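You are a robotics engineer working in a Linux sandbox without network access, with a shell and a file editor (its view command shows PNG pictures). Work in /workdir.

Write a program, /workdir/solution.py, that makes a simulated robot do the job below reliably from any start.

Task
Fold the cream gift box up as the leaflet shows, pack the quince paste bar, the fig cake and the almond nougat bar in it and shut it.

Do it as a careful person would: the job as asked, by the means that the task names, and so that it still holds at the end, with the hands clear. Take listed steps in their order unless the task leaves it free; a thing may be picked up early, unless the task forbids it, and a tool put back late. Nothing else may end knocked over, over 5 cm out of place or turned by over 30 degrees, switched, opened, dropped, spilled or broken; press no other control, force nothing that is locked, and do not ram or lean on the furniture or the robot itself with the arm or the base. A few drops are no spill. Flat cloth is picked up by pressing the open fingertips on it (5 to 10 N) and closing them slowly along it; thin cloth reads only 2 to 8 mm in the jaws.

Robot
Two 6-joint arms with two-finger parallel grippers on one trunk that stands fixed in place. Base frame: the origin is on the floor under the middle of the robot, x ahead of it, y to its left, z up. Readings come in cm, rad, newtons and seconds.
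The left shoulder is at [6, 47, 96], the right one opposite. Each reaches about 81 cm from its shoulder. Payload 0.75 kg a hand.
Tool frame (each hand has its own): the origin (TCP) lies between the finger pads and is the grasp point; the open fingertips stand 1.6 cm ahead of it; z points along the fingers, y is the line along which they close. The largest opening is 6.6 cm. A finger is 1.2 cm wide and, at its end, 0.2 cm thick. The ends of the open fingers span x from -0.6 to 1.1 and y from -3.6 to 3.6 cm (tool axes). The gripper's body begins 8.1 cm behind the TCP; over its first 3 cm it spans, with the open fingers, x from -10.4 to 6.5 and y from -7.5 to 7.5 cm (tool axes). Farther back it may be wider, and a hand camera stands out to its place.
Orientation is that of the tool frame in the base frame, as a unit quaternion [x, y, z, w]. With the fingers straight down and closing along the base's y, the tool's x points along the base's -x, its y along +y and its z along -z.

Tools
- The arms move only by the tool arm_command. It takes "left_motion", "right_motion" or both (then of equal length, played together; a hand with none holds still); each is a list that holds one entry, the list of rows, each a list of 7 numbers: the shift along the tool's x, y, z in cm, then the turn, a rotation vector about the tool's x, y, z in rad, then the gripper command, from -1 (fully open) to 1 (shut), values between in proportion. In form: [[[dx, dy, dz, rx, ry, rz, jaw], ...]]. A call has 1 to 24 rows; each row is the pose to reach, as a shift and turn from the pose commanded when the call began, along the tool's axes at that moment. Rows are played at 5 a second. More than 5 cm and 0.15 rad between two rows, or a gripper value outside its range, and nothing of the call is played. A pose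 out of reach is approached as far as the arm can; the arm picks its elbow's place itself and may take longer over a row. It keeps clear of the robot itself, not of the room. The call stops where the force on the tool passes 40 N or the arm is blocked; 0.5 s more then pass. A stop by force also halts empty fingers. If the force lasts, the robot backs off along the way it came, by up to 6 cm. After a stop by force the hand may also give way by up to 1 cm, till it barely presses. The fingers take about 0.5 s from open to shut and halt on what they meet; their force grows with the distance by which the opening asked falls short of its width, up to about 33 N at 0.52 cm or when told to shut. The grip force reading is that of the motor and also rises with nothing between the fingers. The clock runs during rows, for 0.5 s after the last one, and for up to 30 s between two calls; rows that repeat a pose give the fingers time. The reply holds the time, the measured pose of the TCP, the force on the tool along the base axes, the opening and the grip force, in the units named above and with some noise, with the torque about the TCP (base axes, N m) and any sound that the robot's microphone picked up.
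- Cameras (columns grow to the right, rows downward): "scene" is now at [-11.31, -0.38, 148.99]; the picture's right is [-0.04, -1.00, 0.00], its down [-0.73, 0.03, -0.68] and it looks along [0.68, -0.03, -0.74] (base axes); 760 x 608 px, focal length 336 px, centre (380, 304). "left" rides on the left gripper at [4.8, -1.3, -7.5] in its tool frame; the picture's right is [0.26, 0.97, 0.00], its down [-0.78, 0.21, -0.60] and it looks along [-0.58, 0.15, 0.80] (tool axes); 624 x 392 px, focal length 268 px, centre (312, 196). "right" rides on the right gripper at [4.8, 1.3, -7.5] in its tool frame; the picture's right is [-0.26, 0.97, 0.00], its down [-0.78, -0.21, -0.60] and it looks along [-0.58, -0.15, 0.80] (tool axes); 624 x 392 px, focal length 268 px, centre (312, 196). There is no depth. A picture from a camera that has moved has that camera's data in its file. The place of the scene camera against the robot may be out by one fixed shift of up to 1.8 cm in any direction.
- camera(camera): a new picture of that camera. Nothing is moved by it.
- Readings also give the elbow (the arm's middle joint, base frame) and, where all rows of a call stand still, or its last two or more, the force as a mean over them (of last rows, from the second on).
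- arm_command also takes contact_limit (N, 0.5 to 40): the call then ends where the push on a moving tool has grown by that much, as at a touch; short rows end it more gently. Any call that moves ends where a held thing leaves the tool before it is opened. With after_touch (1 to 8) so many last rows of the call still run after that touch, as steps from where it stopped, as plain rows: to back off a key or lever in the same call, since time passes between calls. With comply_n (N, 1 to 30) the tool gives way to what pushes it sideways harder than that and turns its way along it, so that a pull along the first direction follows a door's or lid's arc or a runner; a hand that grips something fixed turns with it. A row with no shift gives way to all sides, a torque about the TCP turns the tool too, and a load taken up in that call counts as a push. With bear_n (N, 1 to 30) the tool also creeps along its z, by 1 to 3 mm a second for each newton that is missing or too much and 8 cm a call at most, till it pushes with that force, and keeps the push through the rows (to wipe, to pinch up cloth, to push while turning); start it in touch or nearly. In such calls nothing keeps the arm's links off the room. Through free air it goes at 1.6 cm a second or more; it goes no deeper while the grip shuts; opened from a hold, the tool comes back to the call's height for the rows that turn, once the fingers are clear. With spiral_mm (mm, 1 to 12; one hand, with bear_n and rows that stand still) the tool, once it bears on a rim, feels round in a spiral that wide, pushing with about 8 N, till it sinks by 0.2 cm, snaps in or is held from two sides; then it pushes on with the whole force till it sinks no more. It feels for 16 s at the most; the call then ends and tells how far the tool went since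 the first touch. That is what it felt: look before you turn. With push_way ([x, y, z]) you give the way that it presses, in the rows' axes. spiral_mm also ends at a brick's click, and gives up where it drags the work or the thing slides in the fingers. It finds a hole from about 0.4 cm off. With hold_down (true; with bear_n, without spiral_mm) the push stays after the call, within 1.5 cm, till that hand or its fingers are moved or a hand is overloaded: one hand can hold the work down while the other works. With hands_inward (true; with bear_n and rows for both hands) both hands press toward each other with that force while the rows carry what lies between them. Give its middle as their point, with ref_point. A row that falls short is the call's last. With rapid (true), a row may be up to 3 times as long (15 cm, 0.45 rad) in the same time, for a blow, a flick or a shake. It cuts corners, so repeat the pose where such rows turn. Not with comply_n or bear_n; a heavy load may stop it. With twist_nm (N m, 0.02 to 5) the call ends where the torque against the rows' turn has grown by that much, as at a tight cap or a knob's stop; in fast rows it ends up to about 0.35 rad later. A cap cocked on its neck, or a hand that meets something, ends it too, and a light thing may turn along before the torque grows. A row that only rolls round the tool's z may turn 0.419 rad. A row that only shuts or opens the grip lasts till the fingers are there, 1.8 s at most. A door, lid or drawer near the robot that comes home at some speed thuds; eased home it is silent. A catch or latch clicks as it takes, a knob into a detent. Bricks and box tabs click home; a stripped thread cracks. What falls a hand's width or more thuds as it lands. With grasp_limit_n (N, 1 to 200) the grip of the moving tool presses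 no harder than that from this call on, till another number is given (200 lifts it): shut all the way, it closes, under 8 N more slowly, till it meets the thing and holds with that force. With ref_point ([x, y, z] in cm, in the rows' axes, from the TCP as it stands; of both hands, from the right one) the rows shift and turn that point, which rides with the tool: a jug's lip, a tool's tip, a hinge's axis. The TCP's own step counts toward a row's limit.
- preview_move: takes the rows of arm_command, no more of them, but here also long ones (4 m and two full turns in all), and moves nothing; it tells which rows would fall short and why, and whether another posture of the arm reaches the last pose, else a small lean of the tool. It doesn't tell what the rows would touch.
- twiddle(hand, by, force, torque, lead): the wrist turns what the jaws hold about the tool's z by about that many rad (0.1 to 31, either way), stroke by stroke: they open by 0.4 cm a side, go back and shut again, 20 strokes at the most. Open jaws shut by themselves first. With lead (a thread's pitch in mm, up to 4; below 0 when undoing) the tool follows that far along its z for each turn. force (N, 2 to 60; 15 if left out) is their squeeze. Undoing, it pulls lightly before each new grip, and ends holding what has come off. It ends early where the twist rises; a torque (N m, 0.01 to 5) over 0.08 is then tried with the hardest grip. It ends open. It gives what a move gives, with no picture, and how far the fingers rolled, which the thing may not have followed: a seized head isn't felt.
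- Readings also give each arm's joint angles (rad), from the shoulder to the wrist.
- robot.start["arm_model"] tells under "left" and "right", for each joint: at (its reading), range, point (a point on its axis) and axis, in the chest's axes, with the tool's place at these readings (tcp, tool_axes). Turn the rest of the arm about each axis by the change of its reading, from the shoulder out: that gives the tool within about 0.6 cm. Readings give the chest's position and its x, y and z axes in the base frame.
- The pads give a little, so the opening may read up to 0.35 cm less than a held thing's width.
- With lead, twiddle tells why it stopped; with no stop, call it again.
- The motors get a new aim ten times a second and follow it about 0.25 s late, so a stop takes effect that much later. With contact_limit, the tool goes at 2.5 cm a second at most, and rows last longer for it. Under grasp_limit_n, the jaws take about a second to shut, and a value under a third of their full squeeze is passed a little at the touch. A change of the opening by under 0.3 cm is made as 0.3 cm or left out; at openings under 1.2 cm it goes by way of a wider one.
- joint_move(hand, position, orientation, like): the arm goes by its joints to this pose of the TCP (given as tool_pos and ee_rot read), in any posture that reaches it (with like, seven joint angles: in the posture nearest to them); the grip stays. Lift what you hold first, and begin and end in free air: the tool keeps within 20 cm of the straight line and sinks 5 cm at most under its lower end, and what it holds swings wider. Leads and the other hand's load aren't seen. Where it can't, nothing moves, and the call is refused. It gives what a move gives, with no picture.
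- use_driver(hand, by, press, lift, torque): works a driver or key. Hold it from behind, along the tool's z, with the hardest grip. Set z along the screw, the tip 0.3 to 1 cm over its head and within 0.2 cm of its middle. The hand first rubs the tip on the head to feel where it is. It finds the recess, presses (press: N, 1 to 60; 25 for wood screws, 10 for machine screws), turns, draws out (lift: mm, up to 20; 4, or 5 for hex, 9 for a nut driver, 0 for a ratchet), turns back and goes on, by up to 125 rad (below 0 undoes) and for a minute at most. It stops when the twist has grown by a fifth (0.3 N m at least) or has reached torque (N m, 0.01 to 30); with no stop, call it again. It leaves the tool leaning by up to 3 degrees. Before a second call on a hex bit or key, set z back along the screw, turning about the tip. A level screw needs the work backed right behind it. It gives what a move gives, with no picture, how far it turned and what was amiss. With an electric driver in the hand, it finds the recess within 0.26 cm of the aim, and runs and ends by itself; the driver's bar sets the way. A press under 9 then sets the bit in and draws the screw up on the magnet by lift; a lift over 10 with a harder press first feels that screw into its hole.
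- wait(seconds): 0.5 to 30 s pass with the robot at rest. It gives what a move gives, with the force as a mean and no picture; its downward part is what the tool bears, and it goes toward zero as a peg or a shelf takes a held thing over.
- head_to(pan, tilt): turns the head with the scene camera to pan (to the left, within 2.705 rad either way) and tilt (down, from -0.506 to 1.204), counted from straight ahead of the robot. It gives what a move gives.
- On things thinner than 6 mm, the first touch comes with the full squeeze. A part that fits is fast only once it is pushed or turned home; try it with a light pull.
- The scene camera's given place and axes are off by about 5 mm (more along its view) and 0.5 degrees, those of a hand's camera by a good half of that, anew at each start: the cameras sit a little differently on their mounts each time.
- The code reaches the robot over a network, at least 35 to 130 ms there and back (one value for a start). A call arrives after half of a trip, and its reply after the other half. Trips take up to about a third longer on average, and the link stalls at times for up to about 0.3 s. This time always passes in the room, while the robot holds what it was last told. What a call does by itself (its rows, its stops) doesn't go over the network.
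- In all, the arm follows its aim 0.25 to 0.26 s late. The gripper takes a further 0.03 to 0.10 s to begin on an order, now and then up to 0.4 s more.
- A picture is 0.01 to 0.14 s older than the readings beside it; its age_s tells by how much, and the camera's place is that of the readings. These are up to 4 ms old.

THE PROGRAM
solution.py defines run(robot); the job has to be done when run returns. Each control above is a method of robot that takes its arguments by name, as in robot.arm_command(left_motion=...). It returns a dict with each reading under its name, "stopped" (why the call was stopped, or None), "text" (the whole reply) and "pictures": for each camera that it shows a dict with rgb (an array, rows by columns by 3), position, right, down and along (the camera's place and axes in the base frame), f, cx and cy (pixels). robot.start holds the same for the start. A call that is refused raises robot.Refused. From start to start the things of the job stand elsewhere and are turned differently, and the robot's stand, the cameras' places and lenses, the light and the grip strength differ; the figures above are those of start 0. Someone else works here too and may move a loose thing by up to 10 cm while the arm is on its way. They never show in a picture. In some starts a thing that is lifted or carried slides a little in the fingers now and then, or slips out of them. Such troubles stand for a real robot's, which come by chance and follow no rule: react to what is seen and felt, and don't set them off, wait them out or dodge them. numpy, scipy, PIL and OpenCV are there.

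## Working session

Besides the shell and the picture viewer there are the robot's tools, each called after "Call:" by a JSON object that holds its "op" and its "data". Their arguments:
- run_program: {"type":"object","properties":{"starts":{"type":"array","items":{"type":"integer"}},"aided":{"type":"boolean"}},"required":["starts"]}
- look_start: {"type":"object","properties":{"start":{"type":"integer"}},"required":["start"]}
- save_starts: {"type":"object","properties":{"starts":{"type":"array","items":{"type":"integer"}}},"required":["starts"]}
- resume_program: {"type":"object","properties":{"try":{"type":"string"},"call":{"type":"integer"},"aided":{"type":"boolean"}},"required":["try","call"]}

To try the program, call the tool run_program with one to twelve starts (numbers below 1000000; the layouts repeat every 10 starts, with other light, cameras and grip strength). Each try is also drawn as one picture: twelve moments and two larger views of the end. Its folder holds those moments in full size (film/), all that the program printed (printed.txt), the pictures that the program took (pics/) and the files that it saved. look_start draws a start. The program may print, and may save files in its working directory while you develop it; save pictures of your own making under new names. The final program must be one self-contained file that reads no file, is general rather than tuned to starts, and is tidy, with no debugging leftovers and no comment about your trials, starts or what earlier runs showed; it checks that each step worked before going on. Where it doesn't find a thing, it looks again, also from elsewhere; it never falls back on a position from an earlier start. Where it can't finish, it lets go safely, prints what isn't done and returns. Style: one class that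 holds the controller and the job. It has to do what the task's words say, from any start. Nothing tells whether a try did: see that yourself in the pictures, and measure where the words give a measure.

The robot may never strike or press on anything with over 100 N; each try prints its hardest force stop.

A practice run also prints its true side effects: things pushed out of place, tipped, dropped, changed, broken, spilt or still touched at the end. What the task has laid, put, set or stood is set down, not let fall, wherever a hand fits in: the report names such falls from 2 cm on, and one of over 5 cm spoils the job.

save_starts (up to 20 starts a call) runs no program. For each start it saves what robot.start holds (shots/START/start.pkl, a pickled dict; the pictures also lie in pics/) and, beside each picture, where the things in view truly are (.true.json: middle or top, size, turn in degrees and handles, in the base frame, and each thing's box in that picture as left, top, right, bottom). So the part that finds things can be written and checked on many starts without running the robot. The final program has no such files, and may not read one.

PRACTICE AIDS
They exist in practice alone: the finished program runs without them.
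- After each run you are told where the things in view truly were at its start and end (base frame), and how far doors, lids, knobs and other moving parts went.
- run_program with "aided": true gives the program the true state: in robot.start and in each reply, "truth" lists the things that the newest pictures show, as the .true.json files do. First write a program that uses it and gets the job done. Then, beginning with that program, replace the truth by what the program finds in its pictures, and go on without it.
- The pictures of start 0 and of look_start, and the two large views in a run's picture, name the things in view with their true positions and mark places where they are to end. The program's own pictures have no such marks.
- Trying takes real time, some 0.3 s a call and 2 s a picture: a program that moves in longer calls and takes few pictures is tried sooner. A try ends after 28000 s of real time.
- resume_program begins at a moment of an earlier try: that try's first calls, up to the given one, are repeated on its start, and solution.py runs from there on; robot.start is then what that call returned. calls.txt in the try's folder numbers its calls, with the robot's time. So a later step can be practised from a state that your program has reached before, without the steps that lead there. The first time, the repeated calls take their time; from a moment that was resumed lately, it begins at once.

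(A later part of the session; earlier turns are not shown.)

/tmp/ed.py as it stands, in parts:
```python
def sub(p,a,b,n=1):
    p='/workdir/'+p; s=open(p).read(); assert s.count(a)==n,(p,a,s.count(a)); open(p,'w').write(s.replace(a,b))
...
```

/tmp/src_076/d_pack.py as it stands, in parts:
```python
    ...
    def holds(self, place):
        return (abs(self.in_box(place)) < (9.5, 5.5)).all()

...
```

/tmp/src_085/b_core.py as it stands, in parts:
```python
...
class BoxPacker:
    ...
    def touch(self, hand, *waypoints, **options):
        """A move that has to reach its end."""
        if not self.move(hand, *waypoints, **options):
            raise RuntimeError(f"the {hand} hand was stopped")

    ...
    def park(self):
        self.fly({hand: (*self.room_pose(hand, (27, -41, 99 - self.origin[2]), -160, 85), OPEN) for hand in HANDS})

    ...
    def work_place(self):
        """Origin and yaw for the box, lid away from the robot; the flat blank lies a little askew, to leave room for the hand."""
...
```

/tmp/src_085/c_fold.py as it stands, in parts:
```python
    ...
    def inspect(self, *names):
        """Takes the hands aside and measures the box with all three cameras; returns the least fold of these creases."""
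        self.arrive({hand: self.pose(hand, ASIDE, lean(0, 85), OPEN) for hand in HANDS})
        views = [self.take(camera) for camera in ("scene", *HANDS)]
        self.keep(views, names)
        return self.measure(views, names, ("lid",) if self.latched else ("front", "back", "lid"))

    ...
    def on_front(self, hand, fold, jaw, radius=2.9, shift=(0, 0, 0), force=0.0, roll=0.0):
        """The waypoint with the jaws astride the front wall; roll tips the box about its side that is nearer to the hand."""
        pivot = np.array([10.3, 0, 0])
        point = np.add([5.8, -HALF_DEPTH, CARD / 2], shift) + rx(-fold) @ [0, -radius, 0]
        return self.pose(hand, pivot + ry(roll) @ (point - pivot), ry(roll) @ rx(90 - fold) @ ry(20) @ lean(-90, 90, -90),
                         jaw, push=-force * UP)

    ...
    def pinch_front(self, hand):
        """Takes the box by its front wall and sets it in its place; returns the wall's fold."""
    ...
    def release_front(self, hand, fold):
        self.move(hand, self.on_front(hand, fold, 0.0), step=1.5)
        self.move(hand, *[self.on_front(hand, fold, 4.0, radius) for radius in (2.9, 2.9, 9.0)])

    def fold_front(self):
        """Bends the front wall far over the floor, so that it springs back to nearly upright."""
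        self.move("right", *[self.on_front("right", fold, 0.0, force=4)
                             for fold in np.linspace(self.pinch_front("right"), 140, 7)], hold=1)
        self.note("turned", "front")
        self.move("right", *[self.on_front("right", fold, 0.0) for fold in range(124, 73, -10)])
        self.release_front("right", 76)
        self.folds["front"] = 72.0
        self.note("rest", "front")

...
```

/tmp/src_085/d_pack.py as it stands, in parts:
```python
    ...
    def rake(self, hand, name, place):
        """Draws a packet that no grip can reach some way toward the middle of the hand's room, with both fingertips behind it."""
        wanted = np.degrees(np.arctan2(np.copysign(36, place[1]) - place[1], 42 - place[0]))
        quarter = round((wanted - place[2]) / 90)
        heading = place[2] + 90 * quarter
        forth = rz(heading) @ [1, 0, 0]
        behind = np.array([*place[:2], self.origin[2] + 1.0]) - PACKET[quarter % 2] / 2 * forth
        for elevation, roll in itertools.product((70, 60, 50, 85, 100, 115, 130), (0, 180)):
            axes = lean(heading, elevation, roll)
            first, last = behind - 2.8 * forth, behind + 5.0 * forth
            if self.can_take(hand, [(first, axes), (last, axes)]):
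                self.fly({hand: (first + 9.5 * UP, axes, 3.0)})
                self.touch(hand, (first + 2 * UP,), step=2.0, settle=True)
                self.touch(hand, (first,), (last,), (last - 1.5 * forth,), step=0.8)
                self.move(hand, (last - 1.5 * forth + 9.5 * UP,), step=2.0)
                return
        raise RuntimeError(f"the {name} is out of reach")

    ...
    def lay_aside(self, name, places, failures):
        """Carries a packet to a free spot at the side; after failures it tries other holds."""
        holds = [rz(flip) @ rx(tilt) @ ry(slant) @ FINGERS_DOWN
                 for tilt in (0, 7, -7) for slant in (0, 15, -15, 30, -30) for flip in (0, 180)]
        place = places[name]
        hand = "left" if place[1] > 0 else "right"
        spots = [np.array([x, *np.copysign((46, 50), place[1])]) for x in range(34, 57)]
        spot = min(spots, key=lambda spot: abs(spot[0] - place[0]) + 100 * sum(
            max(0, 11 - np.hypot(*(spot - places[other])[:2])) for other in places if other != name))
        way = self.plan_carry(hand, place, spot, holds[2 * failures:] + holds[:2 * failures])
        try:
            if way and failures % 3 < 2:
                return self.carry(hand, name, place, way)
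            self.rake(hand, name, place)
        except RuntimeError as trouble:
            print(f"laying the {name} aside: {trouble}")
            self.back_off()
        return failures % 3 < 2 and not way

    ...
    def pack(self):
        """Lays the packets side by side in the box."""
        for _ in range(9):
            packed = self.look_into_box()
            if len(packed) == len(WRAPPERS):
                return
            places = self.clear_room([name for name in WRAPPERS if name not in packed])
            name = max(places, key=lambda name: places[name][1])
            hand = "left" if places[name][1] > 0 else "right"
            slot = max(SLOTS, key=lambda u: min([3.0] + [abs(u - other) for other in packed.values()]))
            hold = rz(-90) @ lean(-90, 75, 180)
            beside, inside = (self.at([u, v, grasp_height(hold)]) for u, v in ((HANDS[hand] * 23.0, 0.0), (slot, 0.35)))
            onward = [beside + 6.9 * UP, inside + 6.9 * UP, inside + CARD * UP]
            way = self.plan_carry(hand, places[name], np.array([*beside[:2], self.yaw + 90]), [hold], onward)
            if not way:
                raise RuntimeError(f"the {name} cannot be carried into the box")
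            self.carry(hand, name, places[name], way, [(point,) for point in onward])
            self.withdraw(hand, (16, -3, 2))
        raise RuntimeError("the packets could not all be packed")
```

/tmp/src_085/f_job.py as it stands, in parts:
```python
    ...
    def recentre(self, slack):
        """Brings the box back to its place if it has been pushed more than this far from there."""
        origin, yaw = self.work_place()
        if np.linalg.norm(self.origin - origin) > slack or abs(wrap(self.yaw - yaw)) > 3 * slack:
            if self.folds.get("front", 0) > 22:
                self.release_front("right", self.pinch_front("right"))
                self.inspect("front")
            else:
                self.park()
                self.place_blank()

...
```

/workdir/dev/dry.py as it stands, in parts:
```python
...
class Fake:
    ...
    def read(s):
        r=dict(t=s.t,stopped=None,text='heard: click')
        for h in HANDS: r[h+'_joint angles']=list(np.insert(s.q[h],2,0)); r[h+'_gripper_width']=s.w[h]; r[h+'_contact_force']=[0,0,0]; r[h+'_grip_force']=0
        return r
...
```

```bash
cd /workdir && for p in 083 084; do sh dev/logs.sh $p 'carry.* False|MOVED|PRINT [^T]' ; done 2>/dev/null | cut -c1-200; cat src/e_shut.py; cat dev/shut.py; cat dev/d.sh; ls runs/084_start37
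```

```text
== 083_start20
#254 424s PRINT folding the left ears: the left hand was stopped
#432 698s PRINT latching the left side: the left side has not rolled over its ears
#466 748s PRINT latching the left side: the left side has not rolled over its ears
== 083_start21
#27 38s carry qui False [ 32.5  30.  102. ] -> [34. 46.] tilt 0 slant 0 lift 2.5 true [33.5, 37.0, 75.0] -102.0 0
== 083_start22
== 083_start23
#372 611s PRINT latching the left side: the left side has not rolled over its ears
#422 679s PRINT latching the left side: the left side has not rolled over its ears
== 083_start24
== 083_start25
#27 37s carry qui False [ 44.4  40.7 115.5] -> [44. 46.] tilt 0 slant 0 lift 2.5 true [44.1, 39.8, 75.0] -64.0 0
#371 652s PRINT latching the left side: the left side has not rolled over its ears
== 083_start26
#223 362s PRINT folding the left ears: the left hand was stopped
== 083_start27
== 083_start28
#343 534s PRINT latching the left side: the left side has not rolled over its ears
#355 560s PRINT latching the left side: the right hand was stopped
#363 577s PRINT latching the left side: an arm was stopped on its way
#370 590s TRUE MOVED bare 0.17 [33.8, 5.9, 79.9] -149.0 84 {'right front ear': 65, 'right outer': 45, 'left front ear': 67, 'right back ear': 80, 'left inner': -8, 'left outer': 44, 'front': 56, 'left
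#370 590s PRINT latching the left side: the box has moved
== 083_start29
#439 668s carry qui False [34.  45.9 51. ] -> [37.52 22.78] tilt 0 slant 15 lift 2.5 true [35.2, 41.7, 75.0] 43.0 0
== 084_start30
== 084_start31
== 084_start32
#38 48s carry fig False [53.1 29.4 15. ] -> [53. 46.] tilt 0 slant 0 lift 2.5 true [59.2, 33.9, 75.0] 16.0 0
== 084_start33
== 084_start34
== 084_start35
== 084_start36
== 084_start37
#27 36s carry qui False [36.4 33.5 75. ] -> [36. 46.] tilt 0 slant 0 lift 2.5 true [36.5, 40.9, 75.0] -120.0 0
== 084_start38
== 084_start39

    # ---------------------------------------------------------------------------------- shutting

    def on_lid(self, hand, fold, point, axes, jaw=0.0, finger=(0, 0, 0), push=(0, 0, 0)):
        """A waypoint that rides on the lid: point and axes are counted from its hinge, with the lid upright."""
        return self.pose(hand, LID_HINGE + rx(fold) @ point, rx(fold) @ axes, jaw, rx(fold) @ finger, push)

    def on_tuck(self, lid, fold, jaw, back=0.0, push=(0, 0, 0)):
        """The right hand's waypoint with its jaws astride the tuck flap, or that far back from there."""
        axes = rx(fold) @ lean(0, 24, 180)
        point = [4.8, -0.15, 11.17] + rx(fold) @ [0, 0, 1.9] - back * axes[:, 2]
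        return self.on_lid("right", lid, point, axes, jaw, push=push)

    def hold_tuck(self):
        """Pinches the tuck flap, sets the lid upright by it and holds the box down."""
        lid, fold = self.folds["lid"], self.folds.get("tuck", 0.0)
        self.arrive({"right": self.on_tuck(lid, fold, 5.0, 8.0)})
        self.confirm()
        self.touch("right", self.on_tuck(lid, fold, 5.0), step=1.5, settle=True)
        self.move("right", self.on_tuck(lid, fold, 0.0), hold=3)
        self.note("pinched %.2f" % self.width("right"), "lid", "tuck")
        self.check_pinch("right")
        self.move("right", *[self.on_tuck(part * lid, part * fold, 0.0, push=-10 * (1 - part) * UP)
                             for part in np.linspace(1, 0, 7)], step=1.0)
        self.folds.update(lid=0.0, tuck=0.0)
        self.note("held", "lid", "tuck", "left wing")

    def on_flap(self, hand, crease, outward, axes, fold, radius, force=0.0):
        """The waypoint with the front finger on the back of a flap of the lid, and the other one behind the lid."""
        normal = cosd(fold) * FRONT - sind(fold) * outward
        point = crease + radius * (cosd(fold) * outward + sind(fold) * FRONT) - 0.3 * normal
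        return self.on_lid(hand, 0, point, axes, np.clip(1.2 - point[1], 0, OPEN), FRONT, force * normal)

    def fold_tuck(self):
        """Creases the pinched tuck flap far forward and lets go of it."""
        self.work("right", [self.on_tuck(0, fold, 0.0, push=3 * rx(fold) @ FRONT) for fold in range(0, 61, 10)], 1.0)
        self.note("60", "lid", "tuck")
        self.work("right", [self.on_tuck(0, fold, 0.0, push=3 * rx(fold) @ FRONT) for fold in range(70, 126, 11)], 1.0)
        self.note("125", "lid", "tuck")
        self.work("right", [self.on_tuck(0, fold, 0.0) for fold in range(115, 54, -15)], 1.0)
        self.move("right", self.on_tuck(0, 55, 3.0), self.on_tuck(0, 55, 3.0), self.on_tuck(0, 55, 3.0, 8.0), step=2.0)
        self.folds["tuck"] = 55.0
        self.note("rest", "lid", "tuck")

    def fold_wing(self, hand):
        """Pushes a wing forward from behind and keeps it pinched flat against the lid."""
        def at(fold, radius=3.0, force=0.0):
            return self.on_flap(hand, np.array([9.2, 0, 7.2]), np.array([1, 0, 0]), lean(0, 20, 180), fold, radius, force)

        self.arrive({hand: at(-18, 8.0)})
        self.work(hand, [at(-30), at(-5)], 0.7)
        self.follow(hand, [at(fold, force=min(2 + fold / 20, 4.5)) for fold in range(10, 166, 14)])
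        self.note("165", "lid", f"{hand} wing")
        self.work(hand, [self.on_wing(hand, 0, np.zeros(3))] * 4, 0.6)
        self.note("flat %.2f" % self.width(hand), "lid", f"{hand} wing", "tuck")
        self.check_pinch(hand, 2)
        self.folds[f"{hand} wing"] = 103.0
        self.move(hand, (None, None, None, -12 * UP))

    def let_go_lid(self, hand):
        """Opens the jaws that hold the lid's edge a little and draws them out to the side."""
        tip, axes = forward(hand, self.goal[hand])
        self.move(hand, *[(tip - back * axes[:, 2], axes, jaw, np.zeros(3))
                          for back, jaw in ((0, 1.8), (0, 1.8), (3, 2.2), (6, 3.0), (11, 3.0))], step=1.0)

    def on_wing(self, hand, fold, push):
        """The waypoint with a flat wing and the lid between the jaws."""
        return self.on_lid(hand, fold, [6.2, -0.15, 7.2], lean(0, 20, 180), push=push)

    def lower_lid(self):
        """Swings the lid half shut with both wings held flat, so that they come down inside the side walls."""
        self.move_both({hand: [self.on_wing(hand, fold, -8 * UP) for fold in range(0, 46, 5)] for hand in HANDS}, step=1.0)
        self.folds["lid"] = 45.0
        self.note("half", "lid", "tuck")
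        self.let_go_lid("right")
        self.note("right out", "lid", "right wing")

    def tuck_in(self):
        """The left hand lowers the lid while the right one holds the tuck flap in, so that it passes behind the front wall."""
        axes = lean(-85, 47)

        def behind(lid, fold, radius=3.2, force=0.0):
            normal = rx(lid + fold) @ FRONT
            point = LID_HINGE + rx(lid) @ [-3.0, 0, 11.17] + rx(lid + fold) @ [0, 0.45, radius]
            return self.pose("right", point, axes, push=force * normal)

        def on_top(lid, above=0.0, force=0.0):
            return self.pose("right", LID_HINGE + rx(lid) @ [0, 0.5 + above, 9.6], axes, push=-force * UP)

        def both(steps):
            self.move_both({"right": [behind(lid, fold, np.interp(lid, (60, 71), (3.2, 2.6)), 7) for lid, fold in steps],
                            "left": [self.on_wing("left", lid, -5 * UP - 5 * rx(lid + fold) @ FRONT) for lid, fold in steps]},
                           step=9.0)

        self.arrive({"right": behind(45, 15, 5.5)})
        self.move("right", behind(45, 30, 3.6), behind(45, 50), step=0.8)
        self.note("touch", "lid", "tuck")
        both([(45, fold) for fold in range(55, 121, 5)])
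        self.note("bent", "lid", "tuck")
        both([(lid, 120) for lid in range(47, 62, 2)])
        self.note("61", "lid", "tuck")
        both([(lid, 120) for lid in range(62, 71)])
        self.note("70", "lid", "tuck")
        self.move_both({"right": [behind(70, 100, 2.4), behind(70, 65, 2.2), behind(70, 10, 2.0), on_top(70, 1.8), on_top(70)],
                        "left": [self.on_wing("left", 70, -5 * UP)]}, step=0.8)
        self.note("on top", "lid", "tuck")
        self.let_go_lid("left")
        self.note("left out", "lid", "tuck", "left wing")
        self.move("right", on_top(80, force=4), on_top(90, force=4), step=0.4)
        self.note("90", "lid", "tuck")
        self.move("right", on_top(90, force=18), hold=2)
        self.note("home", "lid", "tuck")
        self.withdraw("right", (0, 0, 3), (0, 0, 6))
        self.folds.update({"lid": 90.0, "tuck": 90.0, "left wing": 90.0})
        self.note("free", "lid", "tuck", "left wing", "right wing")

    def shut(self):
        if "tuck" not in self.folds:
            self.inspect("lid")
        self.hold_tuck()
        self.fold_wing("left")
        self.fold_tuck()
        self.fold_wing("right")
        self.lower_lid()
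        self.mark("half")
        self.tuck_in()
        self.withdraw("left", (4, 0, 8))

    def is_shut(self):
        self.inspect("lid", "tuck")
        return self.folds["lid"] > 83 and self.folds["tuck"] > 76
def script(b):
    b.folds['tuck']=0.0; b.inspect('lid')
    b.on_box("shutting", b.shut, lambda: b.is_shut() or 1)
# dry run summary: worst clearance per function
python3 dev/dry.py 2>&1 | python3 -c "
import sys,re,collections
W=collections.OrderedDict()
for l in sys.stdin:
    if not l.startswith('#'): print(l.rstrip()[:200]); continue
    p=l.split(); fn=p[1].replace('<lambda>/','')
    for t in p[3:]:
        pass
    for m in re.finditer(r'(\S+\|[a-zA-Z. 0-9]+):(\S+?)@',' '.join(p[3:])):
        k,v=m.group(1),m.group(2); d=W.setdefault(fn,{})
        try: v=float(v); d[k]=min(v,d.get(k,9))
        except ValueError: d[k]=v
for f,d in W.items(): print(f,' '.join(f'{k}:{v}' for k,v in d.items())[:220])
"; grep -E "PRINT|FAILED" /tmp/dry/log.txt
calls.txt
film
film.png
insp_130.pkl
insp_146.pkl
insp_181.pkl
insp_205.pkl
insp_217.pkl
insp_241.pkl
insp_265.pkl
insp_291.pkl
insp_317.pkl
insp_370.pkl
insp_424.pkl
insp_494.pkl
insp_586.pkl
log.txt
pics
printed.txt
solution.py
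state_cleared.pkl
state_folding_back_wall.pkl
state_folding_front_wall.pkl
state_folding_left_ears.pkl
state_folding_right_ears.pkl
state_half.pkl
state_latching_left_side.pkl
state_latching_right_side.pkl
state_laying_out_work.pkl
state_packing.pkl
state_raising_back_wall.pkl
state_raising_front_wall.pkl
state_raising_left_side.pkl
state_raising_right_side.pkl
state_shutting.pkl
state_surveyed.pkl
```

```bash
cd /workdir && diff /tmp/src_080/e_shut.py src/e_shut.py; grep -n "def pinch_front" -A16 src/c_fold.py; grep -n "self.note\|self.mark\|self.keep\|self.report\|self.bare" src/[b-f]*.py | cut -c1-150 | head -60
```

```text
8,9c8,9
<     def on_tuck(self, hand, lid, fold, jaw=0.0, back=0.0, push=(0, 0, 0)):
<         """The waypoint with the jaws astride the tuck flap, or that far back from there."""
---
>     def on_tuck(self, lid, fold, jaw, back=0.0, push=(0, 0, 0)):
>         """The right hand's waypoint with its jaws astride the tuck flap, or that far back from there."""
12c12
<         return self.on_lid(hand, lid, point, axes, jaw, push=push)
---
>         return self.on_lid("right", lid, point, axes, jaw, push=push)
14,24c14
<     def on_edge(self, hand, lid, u, jaw, push=(0, 0, 0)):
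<         """The waypoint with the jaws astride a side edge of the lid; when nearly shut, they nip it with the rear finger on it."""
<         return self.on_lid(hand, lid, [u, 0 if jaw > 3 else -0.6 * jaw, 7.2], lean(0, 20, 180), jaw, push=push)
< 
<     def let_go_lid(self, hand):
<         """Opens the jaws that hold the lid a little and draws them out to the side."""
<         tip, outward = forward(hand, self.goal[hand])[0], rz(self.yaw) @ [HANDS[hand], 0, 0]
<         self.move(hand, *[(tip + way * outward, None, jaw, np.zeros(3))
<                           for way, jaw in ((0, 2.0), (0, 2.0), (3, 2.4), (6, 3.0), (10, 3.0))], step=1.0)
< 
<     def hold_tuck(self, hand):
---
>     def hold_tuck(self):
26,27c16,17
<         lid, fold = self.folds["lid"], self.folds["tuck"]
<         self.arrive({hand: self.on_tuck(hand, lid, fold, 4.5, 8.0)})
---
>         lid, fold = self.folds["lid"], self.folds.get("tuck", 0.0)
>         self.arrive({"right": self.on_tuck(lid, fold, 5.0, 8.0)})
29,35c19,25
<         self.touch(hand, self.on_tuck(hand, lid, fold, 4.5), step=1.5, settle=True)
<         self.move(hand, self.on_tuck(hand, lid, fold), hold=3)
<         self.note("pinched %.2f" % self.width(hand), "lid", "tuck")
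<         self.check_pinch(hand)
<         self.move(hand, *[self.on_tuck(hand, part * lid, fold, push=-10 * (1 - part) * UP)
<                           for part in np.linspace(1, 0, 7)], step=1.0)
<         self.folds["lid"] = 0.0
---
>         self.touch("right", self.on_tuck(lid, fold, 5.0), step=1.5, settle=True)
>         self.move("right", self.on_tuck(lid, fold, 0.0), hold=3)
>         self.note("pinched %.2f" % self.width("right"), "lid", "tuck")
>         self.check_pinch("right")
>         self.move("right", *[self.on_tuck(part * lid, part * fold, 0.0, push=-10 * (1 - part) * UP)
>                              for part in np.linspace(1, 0, 7)], step=1.0)
>         self.folds.update(lid=0.0, tuck=0.0)
37a28,33
>     def on_flap(self, hand, crease, outward, axes, fold, radius, force=0.0):
>         """The waypoint with the front finger on the back of a flap of the lid, and the other one behind the lid."""
>         normal = cosd(fold) * FRONT - sind(fold) * outward
>         point = crease + radius * (cosd(fold) * outward + sind(fold) * FRONT) - 0.3 * normal
>         return self.on_lid(hand, 0, point, axes, np.clip(1.2 - point[1], 0, OPEN), FRONT, force * normal)
> 
39,46c35,38
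<         """The left hand creases the pinched tuck flap far forward while the right one holds the lid."""
<         self.arrive({"right": self.on_edge("right", 0, 17.0, 4.0)})
<         self.touch("right", self.on_edge("right", 0, 7.6, 4.0), step=1.5, settle=True)
<         self.move("right", self.on_edge("right", 0, 7.6, 0.0), hold=3)
<         self.check_pinch("right")
<         self.move("right", (None, None, None, -12 * UP))
<         self.note("lid held %.2f" % self.width("right"), "lid", "tuck")
<         self.work("left", [self.on_tuck("left", 0, fold, push=3 * rx(fold) @ FRONT) for fold in range(0, 127, 9)], 1.0)
---
>         """Creases the pinched tuck flap far forward and lets go of it."""
>         self.work("right", [self.on_tuck(0, fold, 0.0, push=3 * rx(fold) @ FRONT) for fold in range(0, 61, 10)], 1.0)
>         self.note("60", "lid", "tuck")
>         self.work("right", [self.on_tuck(0, fold, 0.0, push=3 * rx(fold) @ FRONT) for fold in range(70, 126, 11)], 1.0)
48,51c40,42
<         self.work("left", [self.on_tuck("left", 0, fold) for fold in range(120, 44, -15)], 1.0)
<         self.folds["tuck"] = 45.0
<         self.move("left", (None, None, None, -10 * UP))
<         self.let_go_lid("right")
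---
>         self.work("right", [self.on_tuck(0, fold, 0.0) for fold in range(115, 54, -15)], 1.0)
>         self.move("right", self.on_tuck(0, 55, 3.0), self.on_tuck(0, 55, 3.0), self.on_tuck(0, 55, 3.0, 8.0), step=2.0)
>         self.folds["tuck"] = 55.0
55c46
<         """Pushes a wing forward from behind and nips it toward the lid, so far that it springs back to a right angle."""
---
>         """Pushes a wing forward from behind and keeps it pinched flat against the lid."""
57,59c48
<             along, normal = np.array([cosd(fold), -sind(fold), 0]), np.array([-sind(fold), -cosd(fold), 0])
<             point = [9.2, 0, 7.2] + radius * along - 0.3 * normal
<             return self.on_lid(hand, 0, point, lean(0, 20, 180), np.clip(1.2 - point[1], 0, OPEN), FRONT, force * normal)
---
>             return self.on_flap(hand, np.array([9.2, 0, 7.2]), np.array([1, 0, 0]), lean(0, 20, 180), fold, radius, force)
63,67c52,68
<         self.follow(hand, [at(fold, force=min(2 + fold / 20, 4.5)) for fold in range(10, 123, 14)])
<         self.note("122", "lid", f"{hand} wing")
<         self.work(hand, [self.on_edge(hand, 0, 6.8, 2.6)] + [self.on_edge(hand, 0, 6.2, NIP)] * 4, 0.6)
<         self.note("nipped %.2f %.1f %s" % (self.width(hand), self.reading[hand + "_grip_force"], self.tipbox(hand)), "lid", f"{hand} wing", "tuck")
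<         self.folds[f"{hand} wing"] = 93.0
---
>         self.follow(hand, [at(fold, force=min(2 + fold / 20, 4.5)) for fold in range(10, 166, 14)])
>         self.note("165", "lid", f"{hand} wing")
>         self.work(hand, [self.on_wing(hand, 0, np.zeros(3))] * 4, 0.6)
>         self.note("flat %.2f" % self.width(hand), "lid", f"{hand} wing", "tuck")
>         self.check_pinch(hand, 2)
>         self.folds[f"{hand} wing"] = 103.0
>         self.move(hand, (None, None, None, -12 * UP))
> 
>     def let_go_lid(self, hand):
>         """Opens the jaws that hold the lid's edge a little and draws them out to the side."""
>         tip, axes = forward(hand, self.goal[hand])
>         self.move(hand, *[(tip - back * axes[:, 2], axes, jaw, np.zeros(3))
>                           for back, jaw in ((0, 1.8), (0, 1.8), (3, 2.2), (6, 3.0), (11, 3.0))], step=1.0)
> 
>     def on_wing(self, hand, fold, push):
>         """The waypoint with a flat wing and the lid between the jaws."""
>         return self.on_lid(hand, fold, [6.2, -0.15, 7.2], lean(0, 20, 180), push=push)
70,74c71,74
<         """Swings the lid half shut with both hands; the wings come down inside the side walls."""
<         self.move_both({"right": [self.on_tuck("right", lid, 45 + lid / 6, push=-10 * UP) for lid in range(0, 46, 5)],
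<                         "left": [self.on_edge("left", lid, 6.2, NIP) for lid in range(0, 46, 5)]}, step=9.0)
<         self.folds.update(lid=45.0, tuck=52.0)
<         self.note("half", "lid", "tuck", "left wing", "right wing")
---
>         """Swings the lid half shut with both wings held flat, so that they come down inside the side walls."""
>         self.move_both({hand: [self.on_wing(hand, fold, -8 * UP) for fold in range(0, 46, 5)] for hand in HANDS}, step=1.0)
>         self.folds["lid"] = 45.0
>         self.note("half", "lid", "tuck")
76,79c76
<         self.note(f"right out {self.tipbox('left')}", "lid", "tuck")
< 
<     def on_top(self, lid, above=0.0, force=0.0):
<         return self.pose("right", LID_HINGE + rx(lid) @ [0, 0.5 + above, 9.6], lean(-85, 47), push=-force * UP)
---
>         self.note("right out", "lid", "right wing")
82a80,81
>         axes = lean(-85, 47)
> 
83a83
>             normal = rx(lid + fold) @ FRONT
85c85,88
<             return self.pose("right", point, lean(-85, 47), push=force * rx(lid + fold) @ FRONT)
---
>             return self.pose("right", point, axes, push=force * normal)
> 
>         def on_top(lid, above=0.0, force=0.0):
>             return self.pose("right", LID_HINGE + rx(lid) @ [0, 0.5 + above, 9.6], axes, push=-force * UP)
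89c92
<                             "left": [self.on_edge("left", lid, 6.2, NIP, -5 * UP - 5 * rx(lid + fold) @ FRONT) for lid, fold in steps]},
---
>                             "left": [self.on_wing("left", lid, -5 * UP - 5 * rx(lid + fold) @ FRONT) for lid, fold in steps]},
96c99
<         self.note(f"bent {self.tipbox('left')}", "lid", "tuck", "left wing")
---
>         self.note("bent", "lid", "tuck")
100,102c103,105
<         self.note("70", "lid", "tuck", "left wing")
<         self.move_both({"right": [behind(70, 100, 2.4), behind(70, 65, 2.2), behind(70, 10, 2.0), self.on_top(70, 1.8), self.on_top(70)],
<                         "left": [self.on_edge("left", 70, 6.2, NIP, -5 * UP)]}, step=0.8)
---
>         self.note("70", "lid", "tuck")
>         self.move_both({"right": [behind(70, 100, 2.4), behind(70, 65, 2.2), behind(70, 10, 2.0), on_top(70, 1.8), on_top(70)],
>                         "left": [self.on_wing("left", 70, -5 * UP)]}, step=0.8)
106,110c109
<         self.folds.update(lid=70.0, tuck=103.0)
< 
<     def press_lid(self):
<         """Presses the tucked-in lid home."""
<         self.move("right", *[self.on_top(lid, force=4) for lid in np.linspace(self.folds["lid"], 90, 3)], step=0.4)
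---
>         self.move("right", on_top(80, force=4), on_top(90, force=4), step=0.4)
112c111
<         self.move("right", self.on_top(90, force=18), hold=2)
---
>         self.move("right", on_top(90, force=18), hold=2)
115c114
<         self.folds.update(lid=90.0, tuck=90.0)
---
>         self.folds.update({"lid": 90.0, "tuck": 90.0, "left wing": 90.0})
119,135c118,127
<         """Folds the lid's flaps and shuts it; a lid that is tucked in already is only pressed home."""
<         if self.folds["lid"] < 64 or self.folds["tuck"] < 78:
<             self.hold_tuck("left")
<             if self.folds["tuck"] < 35:
<                 self.fold_tuck()
<             self.fold_wing("right")
<             self.let_go_lid("right")
<             self.note("out", "right wing")
<             self.hold_tuck("right")
<             self.let_go_lid("left")
<             self.fold_wing("left")
<             self.mark("wings")
<             self.lower_lid()
<             self.tuck_in()
<         else:
<             self.arrive({"right": self.on_top(self.folds["lid"], 4.0)})
<         self.press_lid()
---
>         if "tuck" not in self.folds:
>             self.inspect("lid")
>         self.hold_tuck()
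>         self.fold_wing("left")
>         self.fold_tuck()
>         self.fold_wing("right")
>         self.lower_lid()
>         self.mark("half")
>         self.tuck_in()
>         self.withdraw("left", (4, 0, 8))
170:    def pinch_front(self, hand):
171-        """Takes the box by its front wall and sets it in its place; returns the wall's fold."""
172-        fold = max(self.folds["front"], 78)
173-        shift = (0, -3.0 * sind(max(70 - self.folds["front"], 0)), 0)
174-        jaw, deep = (4.0, 2.8) if self.latched else (5.6, 2.0)
175-        self.arrive({hand: self.on_front(hand, fold, jaw, 9.0, shift)})
176-        self.confirm()
177-        self.touch(hand, self.on_front(hand, fold, jaw, deep, shift), step=1.5)
178-        self.move(hand, self.on_front(hand, fold, 0.0, deep + 0.4, shift), self.on_front(hand, fold, 0.0, 2.9, shift), hold=2)
179-        self.note("pinched %.2f" % self.width(hand), "front")
180-        self.check_pinch(hand)
181-        self.origin, self.yaw = self.work_place()
182-        self.touch(hand, self.on_front(hand, fold, 0.0), step=1.0)
183-        return fold
184-
185-    def release_front(self, hand, fold):
186-        self.move(hand, self.on_front(hand, fold, 0.0), step=1.5)
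src/b_core.py:434:        self.mark("surveyed")
src/b_core.py:436:        self.mark("cleared")
src/c_fold.py:12:        self.bare = bare / (bare + card + 1)
src/c_fold.py:71:        self.keep(views, names)
src/c_fold.py:144:        self.note("prised", "right front ear", cams=["right"])
src/c_fold.py:149:        self.note("under", "front", "right front ear", cams=["right"])
src/c_fold.py:151:        self.note("60", "front", "right front ear", cams=["right"])
src/c_fold.py:153:        self.note("pushed", "front", "right front ear", cams=["right"])
src/c_fold.py:179:        self.note("pinched %.2f" % self.width(hand), "front")
src/c_fold.py:193:        self.note("turned", "front")
src/c_fold.py:197:        self.note("rest", "front")
src/c_fold.py:218:        self.note("under", "front", "back", "left wing")
src/c_fold.py:221:        self.note("pinched %.2f" % self.width("left"), "front", "back", "left wing")
src/c_fold.py:227:        self.note("pushed", "back", "lid", "left wing")
src/c_fold.py:229:        self.note("straight", "back", "lid", "left wing")
src/c_fold.py:232:        self.note("rest", "back", "lid", "left wing")
src/c_fold.py:252:        self.note("pushed", "back", "lid", "left wing", "front")
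src/c_fold.py:256:        self.note("back done", "back", "lid", "left wing", "front")
src/c_fold.py:270:            self.note("pushed", wall, f"{hand} {wall} ear")
src/c_fold.py:298:        self.note("under", *names[:3], "front")
src/c_fold.py:300:        self.note("down", *names)
src/c_fold.py:302:        self.note("up", *names)
src/c_fold.py:318:            self.note(f"upright {self.tipbox(hand)}", *names)
src/c_fold.py:321:            self.note(f"upright {self.tipbox(hand)}", *names)
src/c_fold.py:324:        self.note(f"level {self.tipbox(hand)} {np.linalg.norm(self.where(hand)[0] - forward(hand, self.goal[hand])[0]):.2f}", *names
src/c_fold.py:339:        self.note(f"top {self.tipbox(hand)}", *names)
src/c_fold.py:341:        self.note(f"turned {self.tipbox(hand)}", *names)
src/c_fold.py:344:        self.note("astride", *names)
src/c_fold.py:347:        self.note("squeezed %.2f" % self.width(hand), *names)
src/c_fold.py:354:            self.note("gripped %.2f %s" % (self.width(hand), self.tipbox(hand)), *names)
src/c_fold.py:356:            self.note("slid %.2f %s" % (self.width(hand), self.tipbox(hand)), *names)
src/c_fold.py:361:        self.note("released", *names)
src/c_fold.py:373:        self.note(f"pressed {self.tipbox(hand)}", *names)
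src/c_fold.py:375:        self.note("off", *names)
src/c_fold.py:385:        self.note("held", "front", "back")
src/c_fold.py:387:        self.report("tracked", [f"{hand} outer"])
src/e_shut.py:21:        self.note("pinched %.2f" % self.width("right"), "lid", "tuck")
src/e_shut.py:26:        self.note("held", "lid", "tuck", "left wing")
src/e_shut.py:37:        self.note("60", "lid", "tuck")
src/e_shut.py:39:        self.note("125", "lid", "tuck")
src/e_shut.py:43:        self.note("rest", "lid", "tuck")
src/e_shut.py:53:        self.note("165", "lid", f"{hand} wing")
src/e_shut.py:55:        self.note("flat %.2f" % self.width(hand), "lid", f"{hand} wing", "tuck")
src/e_shut.py:74:        self.note("half", "lid", "tuck")
src/e_shut.py:76:        self.note("right out", "lid", "right wing")
src/e_shut.py:97:        self.note("touch", "lid", "tuck")
src/e_shut.py:99:        self.note("bent", "lid", "tuck")
src/e_shut.py:101:        self.note("61", "lid", "tuck")
src/e_shut.py:103:        self.note("70", "lid", "tuck")
src/e_shut.py:106:        self.note("on top", "lid", "tuck")
src/e_shut.py:108:        self.note("left out", "lid", "tuck", "left wing")
src/e_shut.py:110:        self.note("90", "lid", "tuck")
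src/e_shut.py:112:        self.note("home", "lid", "tuck")
src/e_shut.py:115:        self.note("free", "lid", "tuck", "left wing", "right wing")
src/e_shut.py:125:        self.mark("half")
```

```bash
cd /workdir && cat /tmp/ed.py && python3 - <<'EOF'
exec(open('/tmp/ed.py').read())
sub('src/c_fold.py','''    def pinch_front(self, hand):
        """Takes the box by its front wall and sets it in its place; returns the wall's fold."""''','''    def pinch_front(self, hand, aside=0.0):
        """Takes the box by its front wall and sets it in its place, or so far to the left; returns the wall's fold."""''')
sub('src/c_fold.py','''        self.origin, self.yaw = self.work_place()
        self.touch(hand, self.on_front(hand, fold, 0.0), step=1.0)
''','''        self.origin, self.yaw = self.work_place()
        self.origin[1] += aside
        self.touch(hand, self.on_front(hand, fold, 0.0), step=1.0)
''')
sub('src/c_fold.py','''    def fold_front(self):''','''    def slide_box(self, hand, aside=0.0):
        """Brings the box to its place, or so far to the left of it."""
        if self.latched:
            self.inspect("lid")
        self.release_front(hand, self.pinch_front(hand, aside))
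        self.inspect("lid" if self.latched else "front")

    def fold_front(self):''')
sub('src/f_job.py','''                self.release_front("right", self.pinch_front("right"))
                self.inspect("front")
''','''                self.slide_box("right")
''')
sub('src/d_pack.py','np.copysign(36, place[1]) - place[1]','-36 * HANDS[hand] - place[1]')
sub('src/d_pack.py','''        hand = "left" if place[1] > 0 else "right"
        spots = [np.array([x, *np.copysign((46, 50), place[1])]) for x in range(34, 57)]
''','''        hand = "left" if place[1] > (self.origin[1] if self.latched else 0.0) else "right"
        if self.latched and abs(place[1] - self.origin[1]) < 20:
            self.slide_box(OTHER[hand], place[1] + 23 * HANDS[hand])
            self.park()
        spots = [np.array([x, -46 * HANDS[hand], -50 * HANDS[hand]]) for x in range(34, 57)]
''')
sub('src/d_pack.py','''        """Carries a packet to a free spot at the side; after failures it tries other holds."""''','''        """Carries a packet to a free spot at the side; after failures it tries other holds.

        The box is first slid away from a packet that lies too near it to be taken.
        """''')
sub('src/d_pack.py','''            name = max(places, key=lambda name: places[name][1])
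''','''            self.recentre(3.0)
            name = max(places, key=lambda name: places[name][1])
''')
sub('src/d_pack.py','[beside + 6.9 * UP, inside + 6.9 * UP,','[beside + 9.2 * UP, inside + 9.2 * UP,')
EOF
cp -r src /tmp/src_089; cat dev/dry.py | head -120
```

```text
def sub(p,a,b,n=1):
    p='/workdir/'+p; s=open(p).read(); assert s.count(a)==n,(p,a,s.count(a)); open(p,'w').write(s.replace(a,b))
def between(p,a,b,new):
    p='/workdir/'+p; s=open(p).read(); i=s.index(a); j=s.index(b,i) if b else len(s); open(p,'w').write(s[:i]+new+s[j:])
# dry run: perfect kinematic robot, no vision
import sys,json,os,pickle
os.makedirs('/tmp/dry',exist_ok=True); src=open('/workdir/solution.py').read(); os.chdir('/tmp/dry'); exec(src)
class Fake:
    class Refused(Exception): pass
    def __init__(s,st):
        s.q={h:st['aim'][h]+JOINT_SAG for h in HANDS}; s.cmd={h:forward(h,st['aim'][h]) for h in HANDS}; s.w=dict(st['jaw']); s.t=0; s.start=s.read()
        s.pics=pickle.load(open('/workdir/shots/7/start.pkl','rb'))['pictures']
    def read(s):
        r=dict(t=s.t,stopped=None,text='heard: click')
        for h in HANDS: r[h+'_joint angles']=list(np.insert(s.q[h],2,0)); r[h+'_gripper_width']=s.w[h]; r[h+'_contact_force']=[0,0,0]; r[h+'_grip_force']=0
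        return r
    def arm_command(s,left_motion=None,right_motion=None,**kw):
        for h,m in (('left',left_motion),('right',right_motion)):
            if not m: continue
            rows=np.array([[0]*7]+m[0],float); n=len(m[0])
            d=np.linalg.norm(np.diff(rows[:,:3],axis=0),axis=1).max(); a=max((Rotation.from_rotvec(x[3:6]).inv()*Rotation.from_rotvec(y[3:6])).magnitude() for x,y in zip(rows,rows[1:]))
            if d>5 or a>0.15: print('ROW TOO LONG',h,round(d,1),round(a,3),[f.name+str(f.lineno) for f in traceback.extract_stack()[-6:-2]])
            t,A=s.cmd[h]; B=A@from_rotvec(rows[-1,3:6]); s.cmd[h]=(t-A@TIP+A@rows[-1,:3]+B@TIP,B); s.w[h]=(1-rows[-1,6])*3.3; s.q[h]=BOX[0].goal[h]-BOX[0].offset[h]
        s.t+=n*0.2+0.6; return s.read()
    def preview_move(s,**k): return {'text':'ok'}
    def wait(s,seconds): return s.read()
    def camera(s,camera): return {'pictures':s.pics}
n,st=pickle.loads(base64.b64decode(STATE)); b=Dev(Counter(Fake(st),n)); b.__dict__.update(st); b.__dict__.setdefault('table',np.float32([[[22,-48]],[[22,48]],[[88,48]],[[88,-48]]])); BOX=[b]; b.dry=True
if os.environ.get('FAR'): b.far=float(os.environ['FAR']); b.origin,b.yaw=b.work_place(); b.origin=b.origin+eval(os.environ.get('OFF','[0,0]'))+[0] if 0 else b.origin+np.r_[eval(os.environ.get('OFF','[0,0]')),0]
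b.confirm=lambda *a,**k:999; b.check_pinch=lambda *a:0; w0=b.width; b.width=lambda h:max(w0(h),0.9); b.robot.r.read0=0; b.inspect=lambda *a:b.arrive({h:b.pose(h,ASIDE,lean(0,85),OPEN) for h in HANDS}) or 90; b.track=lambda *a,**k:999; b.report=lambda *a:0; b.take=lambda c:{'camera':c}; b.locate=lambda *a,**k:999; b.robot.T['box']=dict(centre=0,yaw=0,tilt=0)
PK={'quince paste bar':np.array([36.7,33.9,75.]),'fig cake':np.array([46.9,31.6,27.]),'almond nougat bar':np.array([30,-37.5,9.])}
if os.environ.get('PARKED'): PK={'quince paste bar':np.array([36.,46,0.]),'fig cake':np.array([48,46,0.]),'almond nougat bar':np.array([30,-46,0.])}
if os.environ.get('PARKED')=='2': PK={'quince paste bar':np.array([30.,46,50.]),'fig cake':np.array([54,46,50.]),'almond nougat bar':np.array([42,-46,-50.])}
b.see_packet=lambda name,*a:PK[name]; carry0=b.carry; width0=b.width
b.in_place=lambda:True; IN={}; b.look_into_box=lambda:(b.park(),dict(IN))[1]
def carry(hand,name,place,way,*a):
    if a: IN[name]=(rz(-b.yaw)@(a[0][-1][0]-b.origin))[0]
    b.width=lambda h:4.1; r=carry0(hand,name,place,way,*a); b.width=width0; PK[name]=np.r_[way[-1][0][:2],np.degrees(np.arctan2(way[-1][1][1,0],way[-1][1][0,0]))]; return r
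b.carry=carry
exec(open('/workdir/dev/hand.py').read()); FR=[]; play0=b.play; SHOW=eval(sys.argv[1]) if len(sys.argv)>1 else []
def play(paths,**k):
    n=max(map(len,paths.values())); worst={}; st=[f for f in traceback.extract_stack() if f.name not in('play','move','move_both','fly','work','<module>','script')]
    for i in sorted(set(list(range(1,n,2))+[n-1])):
        hands={h:(*forward(h,paths[h][min(i,len(paths[h])-1)][0]),paths[h][min(i,len(paths[h])-1)][1]) if h in paths else (*forward(h,b.goal[h]),b.jaw[h]) for h in HANDS}
        for key,v in tight(clearances(hands,b.origin,b.yaw,b.folds,b.far)).items():
            if key[0][2]=='f' and key[1][:2]!='R.' and (key[0][0]=='L' and 'left' not in paths or key[0][0]=='R' and 'right' not in paths or key[1] in('table','floor') and v>-0.15 or len(paths)==2 and np.linalg.norm(paths['left' if key[0][0]=='L' else 'right'][0][2])>12): continue
            if v<worst.get(key,(9,))[0]: worst[key]=(v,i)
    for h,pa in paths.items():
        Q=np.array([r[0] for r in pa])
        if np.ptp(Q,axis=0).max()>1e-6 and (Q[:,4].min()<0.27 or abs(Q[:,[3,5]]).max()>2.85 or Q[:,1].max()>1.1): worst[('JOINT',h)]=(f'pitch{Q[:,4].min():.2f},tw{abs(Q[:,3]).max():.2f},roll{abs(Q[:,5]).max():.2f},sh{Q[:,1].max():.2f}',0)
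    if os.environ.get('ONLY'): worst={k:v for k,v in worst.items() if __import__('re').search(os.environ['ONLY'],k[0]+'|'+k[1])}
    r=play0(paths,**k)
    if b.robot.n in SHOW: FR.append(draw(hands,b.origin,b.yaw,b.folds,str(b.robot.n)))
    if worst: print('#%d'%b.robot.n,'/'.join(f.name for f in st[-2:]),n,' '.join(f'{a}|{c}:{v}@{i}' for (a,c),(v,i) in list(worst.items())[:6]))
    return r
if os.environ.get('CHECK','1')=='1': b.play=play
try: script(b)
finally:
    if FR: cv2.imwrite('/workdir/v/b.png',np.vstack(FR))
print('dry ok, calls',b.robot.n-n,'time',round(b.reading['t']))
```

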